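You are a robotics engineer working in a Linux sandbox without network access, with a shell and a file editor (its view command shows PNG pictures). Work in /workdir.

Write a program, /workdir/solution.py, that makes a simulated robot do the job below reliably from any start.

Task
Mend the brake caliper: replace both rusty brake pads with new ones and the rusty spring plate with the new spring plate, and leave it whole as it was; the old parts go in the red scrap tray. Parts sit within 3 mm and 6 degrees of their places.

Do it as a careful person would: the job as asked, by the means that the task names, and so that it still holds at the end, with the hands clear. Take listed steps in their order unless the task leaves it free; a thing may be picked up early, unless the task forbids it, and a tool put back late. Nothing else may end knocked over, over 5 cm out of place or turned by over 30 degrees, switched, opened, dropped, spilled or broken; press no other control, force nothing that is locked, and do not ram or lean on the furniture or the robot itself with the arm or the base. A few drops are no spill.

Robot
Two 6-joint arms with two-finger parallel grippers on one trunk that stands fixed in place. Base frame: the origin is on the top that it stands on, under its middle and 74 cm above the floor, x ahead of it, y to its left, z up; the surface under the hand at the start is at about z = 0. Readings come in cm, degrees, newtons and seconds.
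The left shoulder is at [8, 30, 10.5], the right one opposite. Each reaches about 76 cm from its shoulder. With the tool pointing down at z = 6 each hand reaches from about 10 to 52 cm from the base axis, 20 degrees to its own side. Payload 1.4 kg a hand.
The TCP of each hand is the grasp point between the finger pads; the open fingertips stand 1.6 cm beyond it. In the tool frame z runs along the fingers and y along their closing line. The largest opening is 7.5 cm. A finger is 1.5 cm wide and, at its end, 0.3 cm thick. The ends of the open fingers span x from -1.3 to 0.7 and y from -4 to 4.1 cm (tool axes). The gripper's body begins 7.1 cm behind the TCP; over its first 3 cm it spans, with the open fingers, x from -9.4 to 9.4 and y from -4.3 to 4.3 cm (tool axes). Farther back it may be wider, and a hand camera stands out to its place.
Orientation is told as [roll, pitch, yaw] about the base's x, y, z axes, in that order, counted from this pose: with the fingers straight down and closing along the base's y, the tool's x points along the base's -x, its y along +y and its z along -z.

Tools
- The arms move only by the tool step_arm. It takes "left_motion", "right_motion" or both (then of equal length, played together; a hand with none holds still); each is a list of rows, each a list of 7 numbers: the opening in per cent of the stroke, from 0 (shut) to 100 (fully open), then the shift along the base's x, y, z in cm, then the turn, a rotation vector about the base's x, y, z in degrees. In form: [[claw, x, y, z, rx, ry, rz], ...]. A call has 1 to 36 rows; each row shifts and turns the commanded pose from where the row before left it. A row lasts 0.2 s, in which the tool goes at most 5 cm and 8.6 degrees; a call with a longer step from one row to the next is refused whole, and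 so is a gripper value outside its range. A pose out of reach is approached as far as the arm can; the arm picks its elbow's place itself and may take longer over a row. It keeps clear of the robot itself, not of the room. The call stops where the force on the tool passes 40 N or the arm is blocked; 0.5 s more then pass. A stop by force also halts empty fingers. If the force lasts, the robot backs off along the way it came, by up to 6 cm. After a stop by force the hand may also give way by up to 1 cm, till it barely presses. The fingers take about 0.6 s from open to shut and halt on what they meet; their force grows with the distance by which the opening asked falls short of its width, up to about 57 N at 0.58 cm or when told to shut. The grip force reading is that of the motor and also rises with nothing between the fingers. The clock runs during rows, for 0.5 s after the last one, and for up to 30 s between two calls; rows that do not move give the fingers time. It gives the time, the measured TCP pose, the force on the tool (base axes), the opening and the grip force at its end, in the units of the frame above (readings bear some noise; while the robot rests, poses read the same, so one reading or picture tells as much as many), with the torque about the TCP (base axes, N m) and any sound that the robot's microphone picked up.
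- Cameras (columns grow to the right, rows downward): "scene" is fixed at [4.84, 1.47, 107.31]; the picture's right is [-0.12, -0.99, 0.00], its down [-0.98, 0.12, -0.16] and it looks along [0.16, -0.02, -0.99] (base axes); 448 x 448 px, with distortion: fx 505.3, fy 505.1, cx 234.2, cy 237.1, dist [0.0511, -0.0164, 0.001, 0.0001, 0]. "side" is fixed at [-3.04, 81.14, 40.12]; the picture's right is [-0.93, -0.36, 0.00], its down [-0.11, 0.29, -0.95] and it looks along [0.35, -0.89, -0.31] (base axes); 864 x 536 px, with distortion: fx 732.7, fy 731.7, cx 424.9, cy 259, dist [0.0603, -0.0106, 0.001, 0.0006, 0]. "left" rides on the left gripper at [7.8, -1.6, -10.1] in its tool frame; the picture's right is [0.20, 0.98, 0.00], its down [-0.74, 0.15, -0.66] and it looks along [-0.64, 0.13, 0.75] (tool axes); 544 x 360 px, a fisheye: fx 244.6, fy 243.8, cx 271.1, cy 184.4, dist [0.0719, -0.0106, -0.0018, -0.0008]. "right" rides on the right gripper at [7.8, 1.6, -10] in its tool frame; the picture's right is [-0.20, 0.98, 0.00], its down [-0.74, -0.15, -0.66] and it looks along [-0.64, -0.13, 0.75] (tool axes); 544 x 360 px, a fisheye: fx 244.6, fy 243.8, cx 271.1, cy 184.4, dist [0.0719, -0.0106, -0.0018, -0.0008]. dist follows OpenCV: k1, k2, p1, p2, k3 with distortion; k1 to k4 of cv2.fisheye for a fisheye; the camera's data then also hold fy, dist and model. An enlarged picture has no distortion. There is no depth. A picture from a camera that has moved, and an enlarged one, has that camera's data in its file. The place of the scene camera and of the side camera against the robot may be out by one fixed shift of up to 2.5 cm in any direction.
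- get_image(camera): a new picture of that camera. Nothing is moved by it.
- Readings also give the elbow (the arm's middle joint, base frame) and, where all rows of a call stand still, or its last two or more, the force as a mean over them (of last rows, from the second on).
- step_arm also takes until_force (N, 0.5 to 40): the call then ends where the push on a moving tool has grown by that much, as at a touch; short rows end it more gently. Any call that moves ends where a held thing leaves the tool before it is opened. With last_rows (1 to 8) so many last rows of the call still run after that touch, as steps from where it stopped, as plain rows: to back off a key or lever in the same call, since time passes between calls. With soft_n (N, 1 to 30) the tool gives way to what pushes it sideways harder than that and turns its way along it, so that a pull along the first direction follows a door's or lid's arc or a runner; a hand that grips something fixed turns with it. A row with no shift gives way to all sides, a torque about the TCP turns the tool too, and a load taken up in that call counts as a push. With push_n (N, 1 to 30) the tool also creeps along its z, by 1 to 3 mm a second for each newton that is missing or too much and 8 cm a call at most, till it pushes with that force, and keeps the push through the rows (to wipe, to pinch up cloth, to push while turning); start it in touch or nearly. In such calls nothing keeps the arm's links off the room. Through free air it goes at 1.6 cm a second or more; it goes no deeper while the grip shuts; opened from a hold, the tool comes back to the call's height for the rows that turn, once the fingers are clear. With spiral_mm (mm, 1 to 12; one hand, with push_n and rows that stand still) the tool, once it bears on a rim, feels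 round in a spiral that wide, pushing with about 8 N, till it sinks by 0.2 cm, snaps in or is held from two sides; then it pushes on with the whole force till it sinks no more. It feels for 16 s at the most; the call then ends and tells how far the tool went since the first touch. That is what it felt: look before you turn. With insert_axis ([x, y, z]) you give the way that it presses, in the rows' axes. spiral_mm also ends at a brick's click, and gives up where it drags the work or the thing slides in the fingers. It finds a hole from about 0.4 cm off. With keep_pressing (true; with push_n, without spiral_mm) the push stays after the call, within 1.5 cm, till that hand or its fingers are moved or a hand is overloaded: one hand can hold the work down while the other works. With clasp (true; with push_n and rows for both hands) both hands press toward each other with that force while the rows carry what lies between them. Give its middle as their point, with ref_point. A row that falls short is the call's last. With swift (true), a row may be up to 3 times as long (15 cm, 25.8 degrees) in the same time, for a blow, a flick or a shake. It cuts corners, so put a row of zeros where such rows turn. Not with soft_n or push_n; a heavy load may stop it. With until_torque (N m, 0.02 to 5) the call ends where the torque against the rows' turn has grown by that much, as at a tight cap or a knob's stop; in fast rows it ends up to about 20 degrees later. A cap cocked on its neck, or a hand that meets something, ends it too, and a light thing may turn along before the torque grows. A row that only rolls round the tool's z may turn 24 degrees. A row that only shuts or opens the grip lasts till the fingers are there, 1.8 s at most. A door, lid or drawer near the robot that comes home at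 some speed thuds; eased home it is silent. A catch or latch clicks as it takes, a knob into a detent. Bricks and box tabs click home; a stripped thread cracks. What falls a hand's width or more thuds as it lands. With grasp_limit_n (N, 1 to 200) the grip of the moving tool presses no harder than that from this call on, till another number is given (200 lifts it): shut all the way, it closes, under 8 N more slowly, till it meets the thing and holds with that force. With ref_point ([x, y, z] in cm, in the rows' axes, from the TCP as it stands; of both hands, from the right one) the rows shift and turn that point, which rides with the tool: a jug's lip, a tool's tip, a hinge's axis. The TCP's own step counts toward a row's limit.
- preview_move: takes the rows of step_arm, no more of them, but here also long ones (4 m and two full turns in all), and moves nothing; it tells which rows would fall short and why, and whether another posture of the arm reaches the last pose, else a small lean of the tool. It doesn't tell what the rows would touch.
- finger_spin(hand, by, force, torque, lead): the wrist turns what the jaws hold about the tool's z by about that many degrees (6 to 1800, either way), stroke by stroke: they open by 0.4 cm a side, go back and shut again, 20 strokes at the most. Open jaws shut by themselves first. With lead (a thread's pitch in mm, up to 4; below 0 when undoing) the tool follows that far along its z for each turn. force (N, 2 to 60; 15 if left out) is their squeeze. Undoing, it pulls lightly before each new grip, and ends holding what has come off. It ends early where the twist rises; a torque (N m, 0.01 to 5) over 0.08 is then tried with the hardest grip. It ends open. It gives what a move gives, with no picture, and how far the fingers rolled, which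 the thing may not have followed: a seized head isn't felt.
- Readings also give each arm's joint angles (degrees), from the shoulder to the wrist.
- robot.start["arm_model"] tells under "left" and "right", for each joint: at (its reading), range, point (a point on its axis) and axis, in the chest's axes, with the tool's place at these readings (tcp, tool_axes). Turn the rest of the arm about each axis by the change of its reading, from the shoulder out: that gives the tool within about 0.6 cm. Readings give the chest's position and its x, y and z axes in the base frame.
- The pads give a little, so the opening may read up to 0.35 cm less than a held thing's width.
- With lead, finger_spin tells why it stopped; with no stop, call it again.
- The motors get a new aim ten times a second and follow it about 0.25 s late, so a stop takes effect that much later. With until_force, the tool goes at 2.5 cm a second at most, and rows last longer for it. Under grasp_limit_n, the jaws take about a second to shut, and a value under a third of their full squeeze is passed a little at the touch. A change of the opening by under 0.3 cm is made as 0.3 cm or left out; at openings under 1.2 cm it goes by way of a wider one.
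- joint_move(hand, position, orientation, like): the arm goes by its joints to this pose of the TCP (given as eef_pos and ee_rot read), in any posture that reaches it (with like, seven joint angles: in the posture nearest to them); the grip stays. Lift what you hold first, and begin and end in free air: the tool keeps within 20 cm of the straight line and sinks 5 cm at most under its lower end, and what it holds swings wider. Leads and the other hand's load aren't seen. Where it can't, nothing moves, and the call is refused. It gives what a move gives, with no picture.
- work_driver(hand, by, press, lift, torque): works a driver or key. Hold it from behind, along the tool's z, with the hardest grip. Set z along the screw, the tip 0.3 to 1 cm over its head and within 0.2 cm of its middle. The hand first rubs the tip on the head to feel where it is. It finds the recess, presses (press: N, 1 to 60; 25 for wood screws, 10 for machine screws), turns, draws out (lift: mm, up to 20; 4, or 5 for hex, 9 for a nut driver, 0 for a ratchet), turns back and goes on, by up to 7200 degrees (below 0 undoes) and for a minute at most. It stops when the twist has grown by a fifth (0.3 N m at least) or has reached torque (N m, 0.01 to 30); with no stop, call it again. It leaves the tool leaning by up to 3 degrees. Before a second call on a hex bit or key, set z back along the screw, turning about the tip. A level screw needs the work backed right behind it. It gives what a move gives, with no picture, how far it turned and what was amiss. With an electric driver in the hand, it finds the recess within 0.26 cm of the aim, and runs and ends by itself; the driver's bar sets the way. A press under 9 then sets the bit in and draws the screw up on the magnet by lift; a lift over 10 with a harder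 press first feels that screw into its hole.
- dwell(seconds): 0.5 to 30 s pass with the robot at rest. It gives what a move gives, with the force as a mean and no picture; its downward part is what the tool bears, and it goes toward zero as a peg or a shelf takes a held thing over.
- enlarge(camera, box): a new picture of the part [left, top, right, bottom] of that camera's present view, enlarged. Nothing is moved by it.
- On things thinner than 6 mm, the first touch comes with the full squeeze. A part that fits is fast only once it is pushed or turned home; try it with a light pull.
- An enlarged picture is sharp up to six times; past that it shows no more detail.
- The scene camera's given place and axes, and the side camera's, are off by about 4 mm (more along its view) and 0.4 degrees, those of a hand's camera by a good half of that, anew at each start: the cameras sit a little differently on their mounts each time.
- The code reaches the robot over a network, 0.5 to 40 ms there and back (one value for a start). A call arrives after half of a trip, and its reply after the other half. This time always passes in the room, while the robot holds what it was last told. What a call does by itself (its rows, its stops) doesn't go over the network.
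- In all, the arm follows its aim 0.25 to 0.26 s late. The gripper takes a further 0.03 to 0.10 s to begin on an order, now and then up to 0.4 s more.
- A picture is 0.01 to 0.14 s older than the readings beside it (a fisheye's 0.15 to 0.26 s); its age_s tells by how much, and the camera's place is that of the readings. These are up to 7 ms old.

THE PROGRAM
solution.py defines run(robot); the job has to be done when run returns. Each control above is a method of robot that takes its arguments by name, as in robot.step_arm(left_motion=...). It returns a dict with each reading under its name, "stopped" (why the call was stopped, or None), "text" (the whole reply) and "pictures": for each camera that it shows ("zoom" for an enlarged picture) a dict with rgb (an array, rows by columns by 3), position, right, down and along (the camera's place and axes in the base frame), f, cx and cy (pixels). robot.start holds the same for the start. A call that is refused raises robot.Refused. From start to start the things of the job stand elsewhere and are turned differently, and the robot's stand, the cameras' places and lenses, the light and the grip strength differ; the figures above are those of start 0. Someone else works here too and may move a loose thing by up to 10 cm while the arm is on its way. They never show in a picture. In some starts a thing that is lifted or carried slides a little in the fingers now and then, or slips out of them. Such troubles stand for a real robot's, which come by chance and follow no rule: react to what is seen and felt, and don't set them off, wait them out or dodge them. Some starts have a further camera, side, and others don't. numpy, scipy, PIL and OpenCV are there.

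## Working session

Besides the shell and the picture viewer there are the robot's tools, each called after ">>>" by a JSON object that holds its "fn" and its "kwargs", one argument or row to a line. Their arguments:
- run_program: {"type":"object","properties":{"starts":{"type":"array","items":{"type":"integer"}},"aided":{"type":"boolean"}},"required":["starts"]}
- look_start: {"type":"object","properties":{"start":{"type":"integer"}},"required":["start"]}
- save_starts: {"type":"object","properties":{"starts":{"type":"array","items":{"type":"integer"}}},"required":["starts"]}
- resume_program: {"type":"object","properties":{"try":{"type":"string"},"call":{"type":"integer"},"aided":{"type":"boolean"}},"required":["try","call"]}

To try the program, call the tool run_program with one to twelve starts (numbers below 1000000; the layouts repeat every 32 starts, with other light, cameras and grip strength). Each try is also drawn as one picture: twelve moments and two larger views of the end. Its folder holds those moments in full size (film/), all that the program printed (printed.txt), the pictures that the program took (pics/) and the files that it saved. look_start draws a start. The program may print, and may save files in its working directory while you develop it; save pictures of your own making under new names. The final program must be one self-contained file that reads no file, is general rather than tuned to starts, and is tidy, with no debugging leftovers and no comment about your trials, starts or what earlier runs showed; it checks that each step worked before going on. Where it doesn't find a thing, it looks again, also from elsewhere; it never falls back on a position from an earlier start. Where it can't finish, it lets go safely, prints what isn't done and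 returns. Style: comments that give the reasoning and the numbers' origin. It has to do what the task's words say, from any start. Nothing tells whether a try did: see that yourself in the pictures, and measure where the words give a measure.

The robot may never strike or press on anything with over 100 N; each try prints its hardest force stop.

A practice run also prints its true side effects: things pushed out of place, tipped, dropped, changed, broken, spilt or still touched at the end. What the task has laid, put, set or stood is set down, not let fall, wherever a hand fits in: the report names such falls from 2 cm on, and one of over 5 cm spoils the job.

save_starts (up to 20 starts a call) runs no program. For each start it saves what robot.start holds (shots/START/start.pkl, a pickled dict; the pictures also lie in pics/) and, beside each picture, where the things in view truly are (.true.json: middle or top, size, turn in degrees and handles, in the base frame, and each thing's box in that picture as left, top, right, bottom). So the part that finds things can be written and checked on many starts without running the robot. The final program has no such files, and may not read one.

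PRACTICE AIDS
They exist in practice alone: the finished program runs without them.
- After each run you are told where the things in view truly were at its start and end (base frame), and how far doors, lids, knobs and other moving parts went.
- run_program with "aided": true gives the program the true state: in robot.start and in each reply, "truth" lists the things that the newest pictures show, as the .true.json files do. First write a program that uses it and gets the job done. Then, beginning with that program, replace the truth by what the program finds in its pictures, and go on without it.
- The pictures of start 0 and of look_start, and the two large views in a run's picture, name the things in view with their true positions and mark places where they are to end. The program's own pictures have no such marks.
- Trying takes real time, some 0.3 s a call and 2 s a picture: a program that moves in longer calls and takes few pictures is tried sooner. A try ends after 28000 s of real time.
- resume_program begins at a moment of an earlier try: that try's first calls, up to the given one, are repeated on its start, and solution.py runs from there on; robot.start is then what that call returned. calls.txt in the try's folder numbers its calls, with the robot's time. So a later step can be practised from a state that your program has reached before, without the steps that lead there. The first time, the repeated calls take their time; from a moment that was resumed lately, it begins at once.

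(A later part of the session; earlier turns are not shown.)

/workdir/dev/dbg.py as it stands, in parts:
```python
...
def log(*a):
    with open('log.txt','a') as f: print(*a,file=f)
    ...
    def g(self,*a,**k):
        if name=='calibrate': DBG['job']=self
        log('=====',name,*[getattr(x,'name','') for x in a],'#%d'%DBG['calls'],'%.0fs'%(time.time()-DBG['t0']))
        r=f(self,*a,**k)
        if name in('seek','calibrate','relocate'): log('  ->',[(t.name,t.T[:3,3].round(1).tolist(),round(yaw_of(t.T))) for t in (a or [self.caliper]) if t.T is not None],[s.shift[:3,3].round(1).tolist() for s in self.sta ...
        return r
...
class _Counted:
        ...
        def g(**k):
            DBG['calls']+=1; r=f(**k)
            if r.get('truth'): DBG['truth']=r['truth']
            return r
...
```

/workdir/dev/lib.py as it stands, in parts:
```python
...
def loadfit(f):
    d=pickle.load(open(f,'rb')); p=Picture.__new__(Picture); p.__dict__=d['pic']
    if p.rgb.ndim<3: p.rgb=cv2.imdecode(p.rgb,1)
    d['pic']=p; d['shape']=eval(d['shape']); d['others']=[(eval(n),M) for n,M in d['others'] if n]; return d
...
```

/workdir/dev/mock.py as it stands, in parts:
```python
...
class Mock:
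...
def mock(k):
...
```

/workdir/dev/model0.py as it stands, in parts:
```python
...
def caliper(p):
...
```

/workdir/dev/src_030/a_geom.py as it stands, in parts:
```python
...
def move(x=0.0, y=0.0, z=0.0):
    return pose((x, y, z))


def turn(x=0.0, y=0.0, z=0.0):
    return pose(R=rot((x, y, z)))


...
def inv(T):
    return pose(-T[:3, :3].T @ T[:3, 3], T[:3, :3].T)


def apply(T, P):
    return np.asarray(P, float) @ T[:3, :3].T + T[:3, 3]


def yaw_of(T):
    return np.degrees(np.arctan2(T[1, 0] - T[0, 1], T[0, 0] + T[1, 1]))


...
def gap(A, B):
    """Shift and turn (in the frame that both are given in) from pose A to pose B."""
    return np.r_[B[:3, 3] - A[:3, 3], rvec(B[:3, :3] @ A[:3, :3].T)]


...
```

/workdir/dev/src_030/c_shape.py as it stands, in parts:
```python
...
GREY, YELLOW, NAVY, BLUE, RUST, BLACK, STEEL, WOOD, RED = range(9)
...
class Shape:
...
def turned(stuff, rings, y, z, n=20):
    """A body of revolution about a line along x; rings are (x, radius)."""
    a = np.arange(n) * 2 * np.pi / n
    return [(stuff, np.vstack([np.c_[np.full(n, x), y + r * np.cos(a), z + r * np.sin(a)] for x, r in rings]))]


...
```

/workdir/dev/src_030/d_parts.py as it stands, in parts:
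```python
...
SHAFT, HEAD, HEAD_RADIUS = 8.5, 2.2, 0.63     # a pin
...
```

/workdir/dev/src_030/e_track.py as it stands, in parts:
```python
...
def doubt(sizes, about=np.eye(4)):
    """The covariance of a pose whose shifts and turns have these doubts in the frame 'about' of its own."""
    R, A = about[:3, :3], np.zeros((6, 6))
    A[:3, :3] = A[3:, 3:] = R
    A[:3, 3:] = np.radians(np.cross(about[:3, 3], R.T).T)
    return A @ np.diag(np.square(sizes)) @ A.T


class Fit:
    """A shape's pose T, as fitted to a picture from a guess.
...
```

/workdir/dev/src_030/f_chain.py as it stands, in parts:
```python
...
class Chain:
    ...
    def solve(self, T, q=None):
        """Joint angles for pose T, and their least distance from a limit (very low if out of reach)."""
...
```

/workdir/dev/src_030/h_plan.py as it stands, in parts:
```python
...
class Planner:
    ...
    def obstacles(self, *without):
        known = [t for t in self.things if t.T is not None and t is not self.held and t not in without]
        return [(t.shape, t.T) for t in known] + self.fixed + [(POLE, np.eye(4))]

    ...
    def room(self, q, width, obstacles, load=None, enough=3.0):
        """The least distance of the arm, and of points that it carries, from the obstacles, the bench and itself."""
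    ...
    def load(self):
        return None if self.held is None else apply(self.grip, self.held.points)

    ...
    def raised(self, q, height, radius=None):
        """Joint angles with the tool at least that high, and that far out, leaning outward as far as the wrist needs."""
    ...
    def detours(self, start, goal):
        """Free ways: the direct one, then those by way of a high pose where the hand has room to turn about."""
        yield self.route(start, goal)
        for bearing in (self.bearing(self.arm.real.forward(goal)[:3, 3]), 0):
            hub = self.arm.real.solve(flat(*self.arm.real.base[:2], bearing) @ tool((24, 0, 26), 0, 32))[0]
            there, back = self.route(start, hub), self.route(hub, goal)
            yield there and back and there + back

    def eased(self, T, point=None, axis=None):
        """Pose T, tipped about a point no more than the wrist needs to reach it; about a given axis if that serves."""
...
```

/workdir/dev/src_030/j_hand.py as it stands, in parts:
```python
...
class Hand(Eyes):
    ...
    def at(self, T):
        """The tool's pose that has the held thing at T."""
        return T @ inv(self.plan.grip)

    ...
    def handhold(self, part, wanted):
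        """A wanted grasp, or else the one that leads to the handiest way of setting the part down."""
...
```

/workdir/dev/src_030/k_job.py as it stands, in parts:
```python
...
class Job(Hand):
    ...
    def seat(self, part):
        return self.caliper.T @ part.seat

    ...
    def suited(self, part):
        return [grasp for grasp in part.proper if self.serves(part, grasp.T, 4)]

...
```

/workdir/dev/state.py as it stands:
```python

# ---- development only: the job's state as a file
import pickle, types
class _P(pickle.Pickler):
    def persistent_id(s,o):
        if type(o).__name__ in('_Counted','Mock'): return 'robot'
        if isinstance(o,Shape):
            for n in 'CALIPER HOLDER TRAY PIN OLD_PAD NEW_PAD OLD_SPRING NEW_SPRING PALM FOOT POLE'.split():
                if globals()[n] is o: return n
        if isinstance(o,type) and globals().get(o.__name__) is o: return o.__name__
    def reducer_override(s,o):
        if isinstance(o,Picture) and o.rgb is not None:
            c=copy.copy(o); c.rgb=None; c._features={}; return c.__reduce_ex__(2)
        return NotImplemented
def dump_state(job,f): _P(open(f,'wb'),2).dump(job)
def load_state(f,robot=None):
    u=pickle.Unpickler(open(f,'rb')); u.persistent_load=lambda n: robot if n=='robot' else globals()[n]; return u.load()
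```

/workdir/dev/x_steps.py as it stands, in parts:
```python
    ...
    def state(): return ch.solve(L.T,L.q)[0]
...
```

View /workdir/dev/m.png

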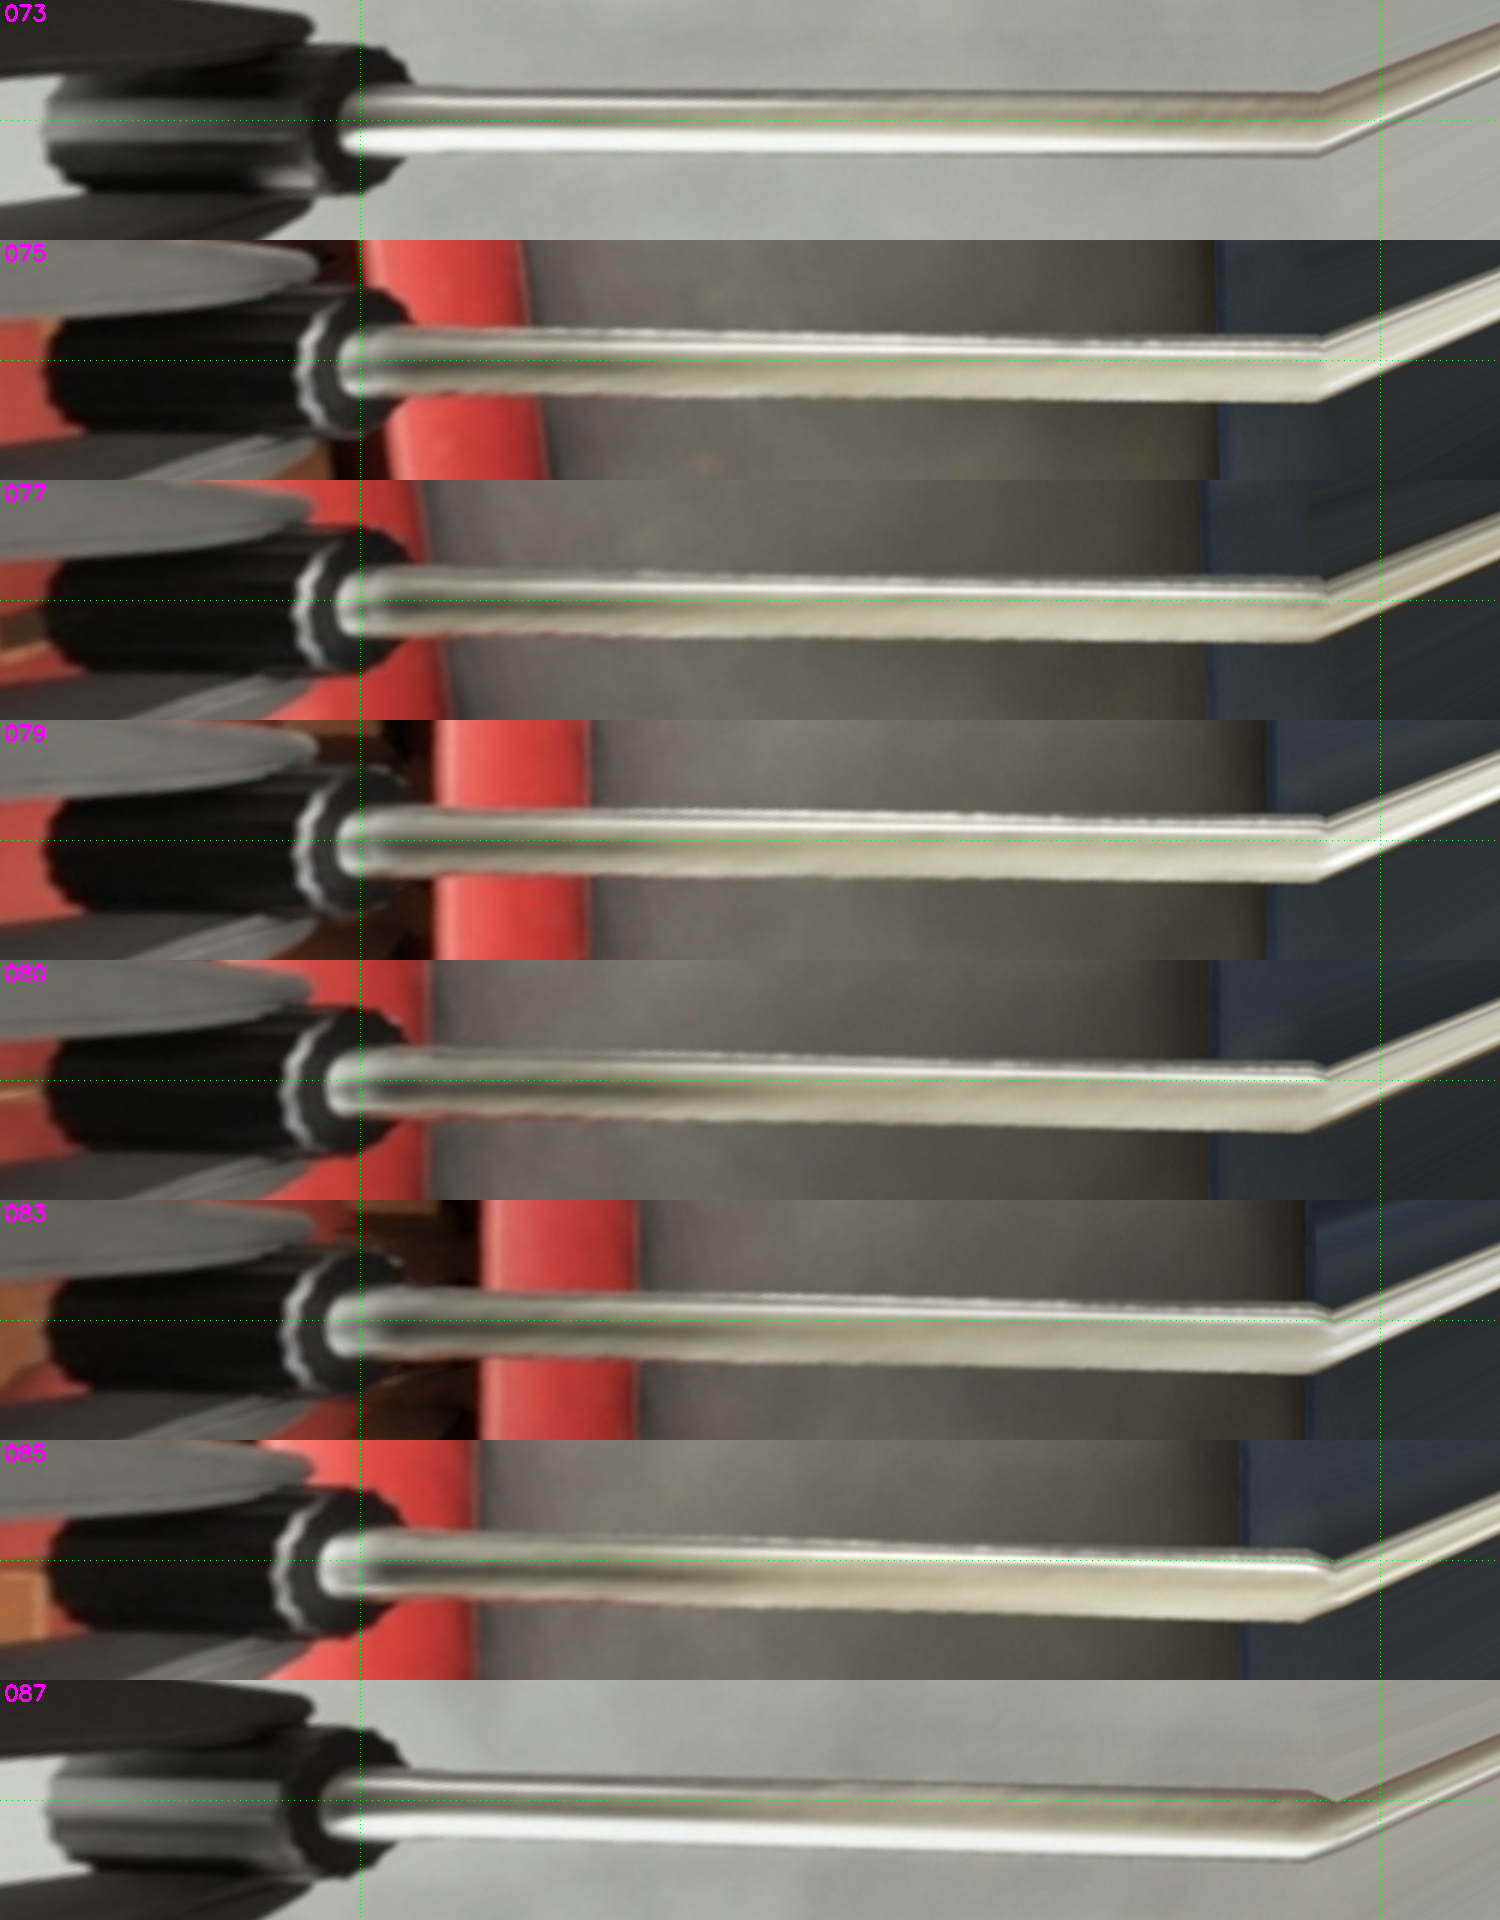

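```bash
cd /workdir; cat > dev/t33.py <<'E'
import re,glob,sys
for R in sys.argv[1:]:
    L=open(R+'/log.txt').read().split('\n'); out=[]; sw=0; n=0; i=0; tries=0; prev=''; stops=[]
    for l in L:
        if l.startswith('===== pick pin'): sw=0; dz=0
        m=re.match(r'\s+grip change \[(.*)\]',l)
        if m and 'dz' in dir():
            v=list(map(float,m[1].split())); sw+=v[4]; dz+=v[2]
        if 'thread_pi push' in l:
            if 'thread_pi push' not in prev: tries+=1
            p=re.search(r'H \[(.*?)\]',l)[1].split()
        elif 'thread_pi push' in prev:
            if 'fit_pin' in l: out.append('[tip%5.2f try%d y%.2f z%.2f]'%(dz-sw*.173,tries,float(p[1]),float(p[2]))); tries=0
        if 'did not find' in l: out.append('[tip%5.2f MISS y%.1f]'%(dz-sw*.173,float(p[1]))); tries=0
        prev=l
    print(R[5:],*out)
E
python3 dev/t33.py runs/030_* runs/026_* runs/025_* runs/024_* runs/023_*
```

```text
030_start167 [tip 0.40 try1 y-3.74 z8.42] [tip-0.62 MISS y4.2] [tip-0.95 MISS y4.0] [tip-1.26 MISS y4.0] [tip-0.41 try6 y3.64 z8.99]
030_start171 [tip-0.81 try6 y-3.95 z9.00] [tip-0.02 try1 y3.77 z8.48]
030_start173 [tip 0.41 try1 y-3.77 z8.40] [tip 0.50 try1 y3.80 z8.43]
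030_start176 [tip 0.37 try1 y-3.85 z8.38] [tip 0.21 try1 y3.75 z8.40]
030_start178 [tip-0.45 try2 y-3.87 z8.75] [tip-0.52 try2 y3.66 z8.70]
030_start179 [tip-0.78 try6 y-3.87 z9.02] [tip-0.82 try6 y3.52 z8.89]
030_start181 [tip-0.65 try6 y-3.83 z8.97] [tip-0.95 MISS y4.1] [tip-0.71 try6 y3.69 z9.13]
030_start183
030_start185 [tip-0.16 try1 y-3.81 z8.38] [tip-0.23 try2 y3.68 z8.57]
030_start186 [tip-1.08 MISS y-3.6] [tip-1.07 MISS y-3.7] [tip-1.75 MISS y-3.8] [tip-0.33 try2 y-3.86 z8.76] [tip-0.63 try6 y3.53 z8.92]
030_start189 [tip-0.34 try2 y-3.86 z8.71] [tip-0.41 try2 y3.71 z8.66]
030_start191 [tip-1.21 try4 y-3.11 z8.51] [tip-1.32 MISS y-3.7] [tip-1.58 MISS y-3.6]
026_start129
026_start131
026_start136
026_start138
026_start140
026_start142
026_start145
026_start148
026_start150
026_start152
026_start155
026_start158
025_start100
025_start102
025_start104
025_start106
025_start111
025_start113
025_start115
025_start118
025_start124
025_start96
025_start97
025_start98
024_start64
024_start67
024_start73
024_start80
023_start37
023_start41
```

```bash
cd /workdir; n=$(grep -n "===== fit_pin" runs/026_start129/log.txt | head -1 | cut -d: -f1); sed -n "$n,+34p" runs/026_start129/log.txt | cut -c1-140; grep -n -A28 "def fit_pin" dev/src_026/k_job.py | head -60; grep -A16 "def sight_held" dev/src_026/*.py | cut -d- -f2- | cut -c1-170
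```

```text
===== fit_pin pin #333 582s
===== pick pin   #333 582s
    go        travel T [-43.07  10.13   6.55] e [ 0.04 -0.01 -0.04] [-0.2 -0.2  0.1] f [-6.  7.  1.] w 2.83  #334
  f058_PIN sight 0.66 320 [ 0.02 -0.29  0.19  0.03 -0.08 -0.01]
    settle    glide  T [-42.69  10.24   4.94] e [ 0.16 -0.05  0.05] [-0.  -0.2 -0. ] f [-1.  0.  2.] w 2.83  #337
    settle    glide  T [-42.84  10.37   4.92] e [0.01 0.08 0.04] [0.3 0.1 0. ] f [ 3. -5. -2.] w 2.83  #338
    close_on  push   T [-42.77  10.27   3.64] e [ 0.07 -0.06  0.03] [-0.4 -0.3 -0.1] f [ 0. -0.  1.] w 2.83  #339
    close_on  push   T [-42.77  10.11   2.34] e [ 0.08 -0.18  0.05] [-0.2 -0.1 -0.1] f [ 0. -0.  3.] w 2.83  #340
    pick      rise   H [-42.18   9.25   1.76] e [ 0.03 -0.02 -0.12] [0. 0. 0.] f [-1.  1. -4.] w 1.12  #342
    pick      rise   H [-42.19   9.22   2.54] e [ 0.02 -0.04 -0.09] [-0.1 -0.  -0. ] f [-1.  1. -3.] w 1.12  #343
    pick      rise   H [-42.17   9.23   3.25] e [ 0.04 -0.03 -0.14] [-0.2 -0.1 -0. ] f [ 1.  1. -3.] w 1.12  #344
    pick      rise   H [-42.19   9.17   4.05] e [ 0.02 -0.1  -0.09] [-0.2 -0.1  0.1] f [-1.  1. -3.] w 1.12  #345
    go        travel H [ 7.02 -3.74 13.37] e [ 0.02  0.05 -0.11] [-0.3 -0.  -0.5] f [6. 4. 2.] w 1.12  #346
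  f059_CALIPER sight_caliper 0.53 669 [ 0.   -0.01 -0.05 -0.24 -0.22  0.2 ]
    thread_pi glide  H [13.9  -3.87  8.5 ] e [-0.09 -0.06  0.  ] [-0.2  0.6  0.4] f [11.  6.  2.] w 1.12  #349
    settle    glide  H [13.06 -3.68  8.41] e [-0.14  0.12 -0.07] [0.1 0.  0.1] f [10.  5.  2.] w 1.12  #350
    settle    glide  H [13.22 -3.66  8.67] e [0.02 0.13 0.19] [ 0.2 -0.3 -0.2] f [-11.  -6.  -4.] w 1.12  #351
    settle    glide  H [13.16 -3.74  8.53] e [-0.03  0.06  0.04] [-0.   0.2 -0. ] f [-7. -3. -2.] w 1.12  #352
    settle    glide  H [13.19 -3.76  8.39] e [-0.01  0.04 -0.1 ] [-0.1  0.2 -0. ] f [ 2.  2. -1.] w 1.12  #353
    thread_pi push   H [12.54 -3.83  8.43] e [-0.06 -0.03 -0.06] [ 0.1  0.2 -0.1] f [9. 5. 2.] w 1.12  #354
    thread_pi push   H [12.14 -3.84  8.4 ] e [ 0.13 -0.05 -0.08] [ 0.2 -0.1 -0.2] f [10.  4.  3.] w 1.12  #355
    thread_pi push   H [11.45 -3.81  8.36] e [ 0.04 -0.01 -0.11] [-0.1 -0.3 -0. ] f [9. 3. 2.] w 1.12  #356
    thread_pi push   H [10.8  -3.8   8.38] e [-0.  -0.  -0.1] [-0.1 -0.2 -0.1] f [9. 4. 2.] w 1.12  #357
    thread_pi push   H [10.14 -3.77  8.38] e [ 0.02  0.03 -0.09] [-0.3 -0.2 -0.1] f [10.  4.  1.] w 1.12  #358
    thread_pi push   H [ 9.49 -3.77  8.41] e [ 0.05  0.03 -0.07] [-0.3 -0.2 -0.1] f [9. 4. 2.] w 1.12  #359
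    thread_pi push   H [ 8.98 -3.77  8.41] e [ 0.21  0.03 -0.06] [-0.2 -0.7 -0.1] f [9. 2. 4.] w 1.12  #360
    thread_pi push   H [ 8.81 -3.79  8.47] e [0.69 0.   0.03] [ 0.3 -1.9  0. ] f [11.  1.  5.] w 1.12  #361
    thread_pi push   H [ 8.61 -3.81  8.48] e [ 1.15 -0.01  0.06] [ 0.1 -2.9  0.2] f [12.  3.  4.] w 1.12  #362
    drive     bear   H [ 8.38 -3.93  8.5 ] e [-0.22 -0.12 -0.06] [-0.2  0.1 -0. ] f [-3. -3. -5.] w 1.12 F 6.0 #363
    drive     bear   H [ 8.12 -3.9   8.52] e [-0.25  0.02  0.02] [0.2 0.4 0. ] f [12.  5.  4.] w 1.12 F 6.6 #364
    drive     bear   H [ 8.06 -3.89  8.5 ] e [-0.06  0.01 -0.01] [0.1 0.  0. ] f [12.  2.  4.] w 1.12 F 7.0 #365
    drive     bear   H [ 8.06 -3.94  8.49] e [-0.   -0.05 -0.01] [ 0.1 -0.1  0.1] f [13.  1.  1.] w 1.12 F 9.0 #366
    drive     bear   H [ 8.03 -3.95  8.48] e [-0.04 -0.01 -0.01] [-0.  -0.3 -0.1] f [16.  3.  6.] w 1.12 F 11.0 #367
    drive     bear   H [ 8.05 -3.95  8.48] e [ 0.01 -0.    0.01] [-0.  -0.3  0. ] f [16.  3.  3.] w 1.12 F 13.0 #368
    drive     bear   H [ 8.03 -3.94  8.48] e [-0.02  0.02 -0.  ] [-0.1 -0.3  0. ] f [ 8. -3. -3.] w 1.12 F 15.0 #369
178:    def fit_pin(self, pin):
179-        arm, inward = self.arm, -self.caliper.T[:3, 0]
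180-        if pin.carrier is self.caliper:
181-            self.grip_pin(pin)
182-            axes = pin.T[:3, :3]
183-        else:
184-            self.take_up(pin, pin.proper)
185-            axes = self.thread_pin(pin)
186-        R, point = axes @ self.plan.grip[:3, :3].T, apply(self.plan.grip, (1.4, 0, 0))
187-        _, force = arm.drive(R, point, inward, self.pin_out(pin) + 0.5, 6.0)
188-        # Stay on it for a moment, then ease off, so that the hand does not spring forward when it opens.
189-        for share in (0.85, 0.85, 0.1):
190-            arm.bear(R, share * force * inward, point)
191-        self.leave(pin, 3.0, axes @ (0.5, 0, 5))
192-
193-    # -- the old parts
194-
195-    def berths(self, part, opening):
196-        """Ways to lay the held part in the tray: its poses as it is let go and as it comes to lie.
197-
198-        The pads go to the far wall, where the tipped hand clears the rim, and the spring plate to the near one.
199-        """
200-        tray, base, is_pad, options = self.bench.tray, self.arm.real.base[:2], isinstance(part, Pad), []
201-        obstacles, inside = self.plan.obstacles(tray), np.subtract(TRAY_INSIDE, 0.7)
202-        for yaw, rest, tip in itertools.product(range(0, 360, 15), part.rests[is_pad:], part.tips):
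203-            end = move(z=TRAY_FLOOR) @ turn(z=yaw) @ rest
204-            start, P = resting(part.shape, end @ turn(y=tip), TRAY_FLOOR + 0.05), apply(end, part.shape.corners)[:, :2]
205-            pointing = (tray.T @ self.at(start))[:3, 2]
206-            if pointing[2] < -0.5 and pointing[:2] @ unit(tray.T[:2, 3] - base) > 0.1:
dev/src_026/i_sight.py:    def sight_held(self):
        """Set right how the held thing lies in the fingers, between which it can slide and swivel."""
        thing, pinch = self.plan.held, move(z=1.0)
        pic, fits = self.picture(thing, 0.5), []
        prior = doubt([0.3, 0.03, 0.3, 0.2, 5, 0.2], inv(self.plan.grip) @ pinch)
        for angle in (0, 8, -8, 16, -16, 24, -24):
            guess = self.arm.T @ pinch @ turn(y=angle) @ inv(pinch) @ self.plan.grip
            fits.append(self.fit(pic, thing, 0.25 if angle == 0 else 0.6, prior, guess))
            if fits[0].score > 0.55:
                break
        fit = max(fits, key=lambda f: f.score)
        if fit.score > SEEN:
            self.plan.grip = inv(self.arm.T) @ fit.T
        return fit.score > SEEN

    # -- things whose places are not known
```

```bash
cd /workdir; python3 - <<'E'
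import re,glob,numpy as np
for R in sorted(glob.glob('runs/030_*')+glob.glob('runs/028_*')+glob.glob('runs/029_*')):
    out=[];last=''
    for l in open(R+'/log.txt'):
        m=re.match(r'\s+(f\d+)_(\w+) sight_held',l)
        if m: last=m[2],m[1]
        if 'left the tool' in l: out.append('SLIP')
        if 'DROP' in l: out.append('drop')
        m=re.match(r'\s+grip change \[(.*)\]',l)
        if m:
            v=np.array(list(map(float,m[1].split())))
            if last[0]!='PIN' and (np.hypot(v[0],v[2])>.3 or abs(v[4])>2.5) or last[0]=='PIN' and (np.hypot(v[0],v[2])>.35 or abs(v[4])>5): out.append('%s %s(%.2f %.2f %.1f)'%(last[1],last[0],v[0],v[2],v[4]))
    print(R[5:],*out)
E
```

```text
028_start14 f030 PIN(0.02 0.02 6.4) drop
028_start15 drop
028_start20 SLIP SLIP
028_start22 f035 PIN(-0.06 0.36 7.1) drop drop drop drop drop
028_start28 f029 PIN(-0.23 0.39 1.0) drop drop drop drop
028_start3 drop f047 PIN(0.03 0.22 5.7) drop drop drop f067 OLD_PAD(0.01 -0.04 3.0) f073 OLD_PAD(0.12 0.05 4.3) drop drop
028_start30 f039 PIN(0.03 0.24 8.6) drop
028_start5 drop
029_start15 f030 PIN(0.23 -0.09 8.6) drop f038 PIN(0.16 -0.16 5.1) SLIP SLIP drop f052 OLD_PAD(0.49 0.58 -0.9) f056 OLD_PAD(0.24 0.71 1.6) drop drop drop
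029_start20 f030 PIN(0.10 -0.20 6.7) drop f034 PIN(-0.06 0.07 6.2) drop drop drop drop drop
029_start22 f036 PIN(-0.06 0.39 6.3) drop f047 PIN(0.02 0.19 6.7) drop f053 PIN(0.12 -0.30 -10.2) drop drop drop drop
029_start3 drop f044 PIN(-0.16 0.14 6.0) drop drop drop drop drop
029_start30 f038 PIN(0.04 0.12 6.4) drop drop f102 PIN(0.21 0.23 14.8) f108 OLD_SPRING(0.17 0.28 2.2) drop drop drop drop drop
029_start5 f031 PIN(0.18 0.10 9.0) drop drop drop drop drop drop f111 NEW_PAD(-0.31 1.03 5.6) f114 NEW_PAD(-0.14 0.56 5.9) drop
030_start167 f049 OLD_PAD(0.21 0.27 -1.0)
030_start171
030_start173 f029 PIN(-0.01 0.09 5.7) f034 PIN(0.04 0.02 5.3) f046 OLD_PAD(0.18 0.30 0.3) SLIP SLIP
030_start176
030_start178
030_start179 f029 PIN(0.04 0.11 6.8)
030_start181 f030 PIN(-0.01 0.17 7.2)
030_start183 f033 PIN(-0.04 0.29 5.5) SLIP SLIP f056 OLD_PAD(0.28 0.65 0.2) f123 OLD_PAD(0.26 0.64 1.4) f222 OLD_PAD(0.13 0.50 -2.5) f253 OLD_PAD(0.30 0.49 -2.7) f255 OLD_PAD(-0.02 0.45 5.1) f290 OLD_PAD(0.23 0.43 -2.3) f320 OLD_PAD(0.04 0.21 3.1)
030_start185 f030 PIN(0.27 0.12 11.0) f036 PIN(0.02 0.05 5.7) f065 NEW_PAD(0.24 0.50 -0.8) f073 NEW_SPRING(0.10 0.31 -0.7)
030_start186 f033 PIN(0.11 0.06 6.6) f039 PIN(0.08 0.02 6.3)
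030_start189 f050 OLD_PAD(0.11 0.28 0.2) f056 OLD_PAD(0.24 0.43 0.1) SLIP SLIP
030_start191 f032 PIN(0.03 0.13 9.0) f036 PIN(0.01 0.14 5.7) f093 PIN(-0.05 0.09 7.2)
```

```bash
cd /workdir; cat > dev/t34.py <<'E'
exec(open('/workdir/dev/lib.py').read())
import re
S=[]
for R in sorted(glob.glob('runs/030_*')):
    cur=None;last=None
    for l in open(R+'/log.txt'):
        if l.startswith('===== pick pin'): cur=[]; S.append(cur)
        if l.startswith('===== lay_down') or 'thread_pi push' in l: cur=None
        m=re.match(r'\s+(f\d+_PIN) sight_held',l)
        if m and cur is not None and last!='sh': cur.append(loadfit(f'{R}/{m[1]}.pkl'))
        last='sh' if m else None
S=[s for s in S if len(s)==2]; pinch=move(z=1.)
for r in (.24,.25,.26):
  for pri in ([.3,.03,.3,.2,5,.2],[.3,.03,.3,.2,.3,.2]):
    P=Shape(turned(BLACK, [(0, HEAD_RADIUS), (HEAD - 0.2, HEAD_RADIUS), (HEAD, HEAD_RADIUS - 0.2)], 0, 0)+turned(STEEL, [(0, r), (0.45 - SHAFT, r), (-SHAFT, 0.04)], 0, 0))
    o=[]
    for s in S:
        g0=inv(s[0]['tool'])@s[0]['guess']
        for d in s:
            T=d['tool']; f=Fit(d['pic'],P,T@g0,d['others'],.25,doubt(pri,inv(g0)@pinch)); g=inv(T)@f.T
            c=gap(np.eye(4),inv(pinch)@g@inv(g0)@pinch); tip=apply(g,(-8.5,0,0))-apply(g0,(-8.5,0,0))
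            o.append([f.score,c[0],c[2],c[4],tip[1],tip[2]])
    o=np.array(o)
    for k in(0,1): print(r,pri[4],k,'mean',o[k::2].mean(0),'sd',o[k::2].std(0),'min',o[k::2].min(0),'max',o[k::2].max(0))
E
python3 dev/t34.py
```

```text
0.24 5 0 mean [ 0.62  0.04  0.03  0.84 -0.02 -0.11] sd [0.07 0.08 0.09 1.49 0.03 0.32] min [ 0.47 -0.1  -0.18 -4.89 -0.07 -0.65] max [0.73 0.17 0.2  3.63 0.04 1.07]
0.24 5 1 mean [ 0.56  0.05  0.06  1.66  0.   -0.22] sd [0.07 0.12 0.15 2.09 0.03 0.44] min [ 0.44 -0.27 -0.17 -2.51 -0.05 -0.81] max [0.69 0.25 0.52 4.27 0.09 0.74]
0.24 0.3 0 mean [ 0.58  0.04  0.01  0.06 -0.    0.  ] sd [0.08 0.08 0.12 0.08 0.04 0.13] min [ 0.47 -0.12 -0.21 -0.22 -0.1  -0.22] max [0.71 0.17 0.31 0.17 0.06 0.35]
0.24 0.3 1 mean [ 0.53  0.05 -0.02  0.05  0.04 -0.03] sd [0.08 0.12 0.17 0.06 0.03 0.18] min [ 0.37 -0.16 -0.21 -0.08 -0.05 -0.24] max [0.71 0.22 0.32 0.17 0.09 0.33]
0.25 5 0 mean [ 0.66  0.01  0.08  0.44 -0.02  0.01] sd [0.08 0.06 0.07 1.17 0.02 0.23] min [ 0.44 -0.17 -0.09 -4.09 -0.07 -0.4 ] max [0.79 0.12 0.2  2.58 0.02 0.91]
0.25 5 1 mean [ 0.57  0.03  0.08  1.58  0.   -0.18] sd [0.06 0.12 0.13 1.86 0.03 0.38] min [ 0.38 -0.22 -0.14 -2.52 -0.08 -0.73] max [0.7  0.21 0.32 4.22 0.1  0.69]
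0.25 0.3 0 mean [ 0.65  0.01  0.07  0.04 -0.01  0.06] sd [0.07 0.06 0.07 0.07 0.04 0.08] min [ 0.51 -0.15 -0.1  -0.13 -0.15 -0.11] max [0.79 0.12 0.22 0.21 0.06 0.23]
0.25 0.3 1 mean [ 0.56  0.04 -0.01  0.02  0.03 -0.02] sd [0.05 0.11 0.16 0.07 0.03 0.17] min [ 0.37 -0.23 -0.26 -0.15 -0.05 -0.28] max [0.68 0.24 0.41 0.15 0.09 0.42]
0.26 5 0 mean [ 0.67 -0.02  0.12  0.06  0.02  0.11] sd [0.1  0.06 0.08 1.19 0.03 0.25] min [ 0.38 -0.1  -0.11 -3.98 -0.07 -0.43] max [0.8  0.19 0.23 2.2  0.07 0.87]
0.26 5 1 mean [ 0.6   0.06  0.05  1.56 -0.01 -0.21] sd [0.05 0.11 0.15 1.73 0.04 0.37] min [ 0.5  -0.29 -0.26 -1.76 -0.07 -0.79] max [0.76 0.22 0.39 4.17 0.09 0.69]
0.26 0.3 0 mean [ 0.66 -0.02  0.11  0.    0.01  0.11] sd [0.09 0.07 0.1  0.07 0.04 0.11] min [ 0.47 -0.1  -0.21 -0.2  -0.14 -0.23] max [0.8  0.26 0.25 0.15 0.08 0.28]
0.26 0.3 1 mean [ 0.56  0.06 -0.04  0.04  0.02 -0.04] sd [0.04 0.12 0.18 0.07 0.03 0.19] min [ 0.47 -0.21 -0.34 -0.1  -0.05 -0.35] max [0.63 0.25 0.34 0.18 0.08 0.34]
```

```bash
cd /workdir; cat dev/mock.py; cat dev/sub.py
```

```text
exec(open('/workdir/dev/lib.py').read())
import traceback
from scipy.spatial.transform import Rotation
class Mock:
    class Refused(Exception): pass
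    def __init__(s,k):
        s.start=pickle.load(open(f'/workdir/shots/{k}/start.pkl','rb')); s.T={h:read_pose(s.start,h) for h in('left','right')}; s.w=7.5; s.path=[]; s.rows=0; s.calls=0; s.thick=None; s.ch={h:Chain(s.start,h) for h in s.T}; s.q={h:s.ch[h].home for h in s.T}
    def reply(s):
        r=dict(stopped=None,text='')
        for h,T in s.T.items(): r.update({h+'_eef_pos':T[:3,3],h+'_ee_rot':Rotation.from_matrix(T[:3,:3]@DOWN).as_euler('xyz',degrees=True),h+'_finger_gap':s.w,h+'_ft_force':[0,0,0],h+'_joint angles':np.insert(s.q[h],2,0)})
        return r
    def step_arm(s,**k):
        s.calls+=1
        for h in s.T:
            for r in k.get(h+'_motion',[]): s.T[h]=nudge(s.T[h],np.array(r[1:])); s.w=max(r[0]*.075,s.thick or 0); s.path.append((h,s.T[h],M['step'])); s.rows+=1; s.q[h]=s.ch[h].solve(s.T[h],s.q[h])[0]
        return s.reply()
LAG=LAG*0; YIELD=YIELD*0; FLEX=FLEX*0
M=dict(step='begin')
def _drive(self,R,point,way,length): self.glide(pose(way*max(length-.5,0))@self.T); return 10
Arm.drive=_drive; Arm.bend=lambda s,q,e:np.zeros(6); Arm.bear=lambda *a:None
for n in('sight_caliper','sight','sight_held','sight_lodged'): setattr(Job,n,lambda *a:True)
_co=Job.close_on
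def co(s,t,g,w): s.arm.robot.thick=g.thickness-.1; _co(s,t,g,w)
Job.close_on=co
def box(x):
    a,b,c=x['size']
    if x['name']=='leaflet': return Shape(placed(plate(GREY,(-21,21),[(-9.7,0),(9.7,0),(9.7,26.5)]),np.eye(4))),flat(*x['centre'][:2],x['yaw'])
    return Shape(block(GREY,(-a/2,a/2),(-b/2,b/2),(0,c))),flat(*x['centre'][:2],x['yaw'])
def seek(s,*things,least=1):
    tr=list(M['tr'].values()); C=true_pose(tr,'rusty spring plate')
    for t in things: t.put({'caliper':C,'tray':C@move(31.5,3.5)}[t.name] if t.name in('caliper','tray') else M.get(t.name,true_pose(tr,t.name)@turn(z=180*int(os.environ.get('TW',0)))))
    P=np.c_[GRID.reshape(-1,2),np.full(GRID.size//2,.2)]; d=np.full(len(P),9.)
    for sh,T in list(M['ob'].values())+[(t.shape,t.T) for t in s.things if t.T is not None]+s.plan.fixed: d=np.minimum(d,sh.distance(apply(inv(T),P)))
    s.bare=(d>1).reshape(GRID.shape[:2])
    if least>1:
        for l in LOOKOUTS[:least]: s.plan.go(s.lookout(*l))
Job.seek=seek
def calibrate(s):
    M['job']=s
    for view in [(18, 0, 22, 0), (15, -50, 25, 15), (13, -95, 28, 0), (13, -40, 45, -15), (13, 40, 45, 15),(13, 95, 28, 0), (13, 50, 25, -20), (11, 0, 15, 0), (12, 0, 25, 30), (12, 0, 25, -30)]:
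        T=s.plan.vantage(apply(s.caliper.T,(0,0,5)),*view)
        if T is not None: s.plan.go(T)
    s.park()
Job.calibrate=calibrate
def persist(s,step,part):
    M['step']=n=step.__name__; t1=time.time()
    try: step(s,part)
    except Trouble as e:
        M['out'].append(f'{n}:{e} @'+','.join(f'{x.name}:{x.lineno}' for x in traceback.extract_tb(e.__traceback__)[1:4])); s.plan.held=None; s.arm.burden=(0,np.zeros(3)); part.put(None); s.arm.travel([s.plan.raised(s.arm.q,20)],5)
    if n=='scrap' and part.T is not None: M['out'].append('%s'%np.round(part.offset[:2,3]).astype(int).tolist())
    if time.time()-t1>12: M['out'].append(f'{n} slow {time.time()-t1:.0f}')
Job.persist=persist
_sd=Job.set_down
def sd(s,place,end,carrier=None):
    if carrier: pass
    elif s.plan.held.shape is not PIN: M['out'].append('regrasp '+s.plan.held.name)
    else: M['out'].append('pin%s'%np.round(place[:2,3]).astype(int).tolist())
    _sd(s,place,end,carrier)
Job.set_down=sd
def mock(k):
    r=Mock(k); tr=M['tr']=all_truth(k); t0=time.time(); out=M['out']=[]; M['step']='begin'
    ob=M['ob']={n:box(tr[n]) for n in ['leaflet','caliper cleaner aerosol','pad paste tub','caliper brush'] if n in tr}
    import io
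    with contextlib.redirect_stdout(io.StringIO()) as o: run(r)
    if 'mended' not in o.getvalue(): out.append(o.getvalue()[:60])
    q={}; ch={h:Chain(r.start,h) for h in r.T}
    for h,T,n in r.path:
        q[h]=ch[h].solve(T,q.get(h))[0]; Tt,jt,ax=ch[h].walk(q[h]); P=np.vstack([apply(T,np.vstack([PALM_POINTS,*FINGER_POINTS])),jt[3:5]]); rad=np.r_[np.zeros(len(P)-2),4.5,4.5]
        for on,o in ob.items():
            d=distance(P,[o],3,rad)
            if d<3: out.append(f'{n} near {on[:11]} {d:.1f}')
    seen={}
    for o in out: key=o.rsplit(' ',1)[0] if 'near' in o else o; seen[key]=min(seen.get(key,o),o,key=lambda v:float(v.rsplit(' ',1)[1]) if 'near' in v else 0)
    print(k,'%.0fs'%(time.time()-t0),r.calls,r.rows,list(seen.values()),flush=True)
if __name__=='__main__':
    for k in map(int,sys.argv[1:]): mock(k)
def sub(f,a,b):
    f='/workdir/'+f; s=open(f).read(); assert s.count(a)==1,(f,a,s.count(a)); open(f,'w').write(s.replace(a,b))
```

```bash
cd /workdir; cat > dev/t35.py <<'E'
__name__='x'
exec(open('/workdir/dev/mock.py').read()); exec(open('/workdir/dev/state.py').read())
r=Mock(185%32); j=load_state('runs/030_start185/state_319.pkl',r); sp=j.bench.spring; plan=j.plan; arm=j.arm
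print(arm.side,arm.real.base,sp.T[:3,3],yaw_of(sp.T),j.caliper.T[:3,3],yaw_of(j.caliper.T))
T,g=j.handhold(sp,j.suited(sp)); G=move(z=3)@T@g.T; q0=arm.real.solve(G)[0]; plan.held=sp; plan.grip=inv(g.T); arm.width=1.53; arm.opening=0
S=j.seat(sp)@move(.35,0,5.8); goal=plan.eased(j.at(S@turn(y=-14)),S[:3,3],j.caliper.T[:3,0]); q1,m=arm.real.solve(goal); print(q0,q1,m,arm.real.low,arm.real.high)
obs=plan.obstacles(); print([plan.room(q,1.53,obs,plan.load()) for q in (q0,q1)])
print([c is not None and len(c) for c in plan.detours(q0,q1)])
for rad in (None,28,22,38):
  for h in (14,17,20,24,28): print(rad,h,plan.raised(q0,h,rad),plan.raised(q1,h,rad))
E
python3 dev/t35.py
```

```text
right [  5.99 -29.99   6.42] [ 7.75 12.16 -0.06] -175.82653738177208 [ 37.83 -21.62   0.  ] -44.24406408948307
[ 84.93  36.04  69.31  77.59  70.94 -99.72] [ 23.95   4.91  92.69  70.54 118.91  64.95] 18.414025976663524 [-147.67  -86.98   30.41  -87.05    1.33 -114.56] [173.33 119.02 175.41  88.95 177.33 121.44]
[np.float64(0.11823224507108865), np.float64(0.9015945900051943)]
[False, False, False]
None 14 [ 84.59  29.72  62.08  84.21  70.68 -99.91] [ 23.95   4.91  92.69  70.54 118.91  64.95]
None 17 [ 84.38  23.23  65.82  79.98  70.38 -99.93] [ 23.93   5.16  90.59  72.38 118.91  64.93]
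None 20 [ 84.16  17.39  68.77  75.87  70.06 -99.91] [ 23.87   6.65  81.99  79.46 118.9   64.86]
None 24 [ 83.9   13.12  67.5   74.42  69.69 -99.89] [ 24.33   3.12  77.73  80.46 119.97  65.13]
None 28 [ 83.62   9.74  65.38  72.91  69.3  -99.81] [ 24.83   0.64  72.56  81.25 121.13  65.28]
28 14 [  83.6     3.12   96.31   83.98   71.01 -101.12] [ 25.25  -4.42 101.82  71.46 119.17  66.41]
28 17 [  83.2    -2.51   95.34   83.67   70.59 -101.39] [ 25.24  -4.17  99.76  73.26 119.17  66.39]
28 20 [  82.75   -7.42   93.9    83.14   70.08 -101.64] [ 25.17  -2.73  91.46  80.08 119.16  66.31]
28 24 [  82.18  -10.76   88.9    84.59   69.46 -101.93] [ 25.8   -5.98  86.26  81.85 120.43  66.75]
28 28 [  81.54  -12.99   83.2    85.65   68.71 -102.19] [ 26.52  -8.12  80.24  83.27 121.85  67.07]
22 14 [  82.72   -9.77  108.41   85.07   71.07 -102.06] [ 27.91 -16.69 111.35  75.67 119.65  69.41]
22 17 [  81.59  -21.61  111.28   80.36   69.87 -102.86] [ 27.88 -16.36 109.28  77.4  119.65  69.38]
22 20 [  80.74  -26.07  108.56   80.77   69.04 -103.41] [ 27.78 -14.67 101.05  83.88 119.63  69.27]
22 24 [  79.63  -28.71  102.63   82.63   67.94 -104.07] [ 30.34 -23.3  100.29  80.64 123.37  71.23]
22 28 [  78.28  -30.25   96.31   83.82   66.54 -104.75] [ 31.88 -24.75  93.63  82.45 125.69  72.03]
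38 14 [  84.33   18.82   77.73   79.56   70.66 -100.2 ] [ 22.76  17.22  78.21  72.08 118.66  63.62]
38 17 [  84.07   12.81   79.7    76.63   70.32 -100.25] [ 22.74  17.57  75.91  74.02 118.66  63.6 ]
38 20 [  83.96   14.75   70.2    84.23   70.3  -100.37] [ 22.7   19.6   66.15  81.72 118.65  63.55]
38 24 [  83.65   10.88   67.29   84.05   69.9  -100.44] [ 23.01  15.88  62.92  81.79 119.54  63.7 ]
38 28 [  83.31    8.     63.42   83.82   69.45 -100.46] [ 23.36  13.21  58.57  81.88 120.49  63.74]
```

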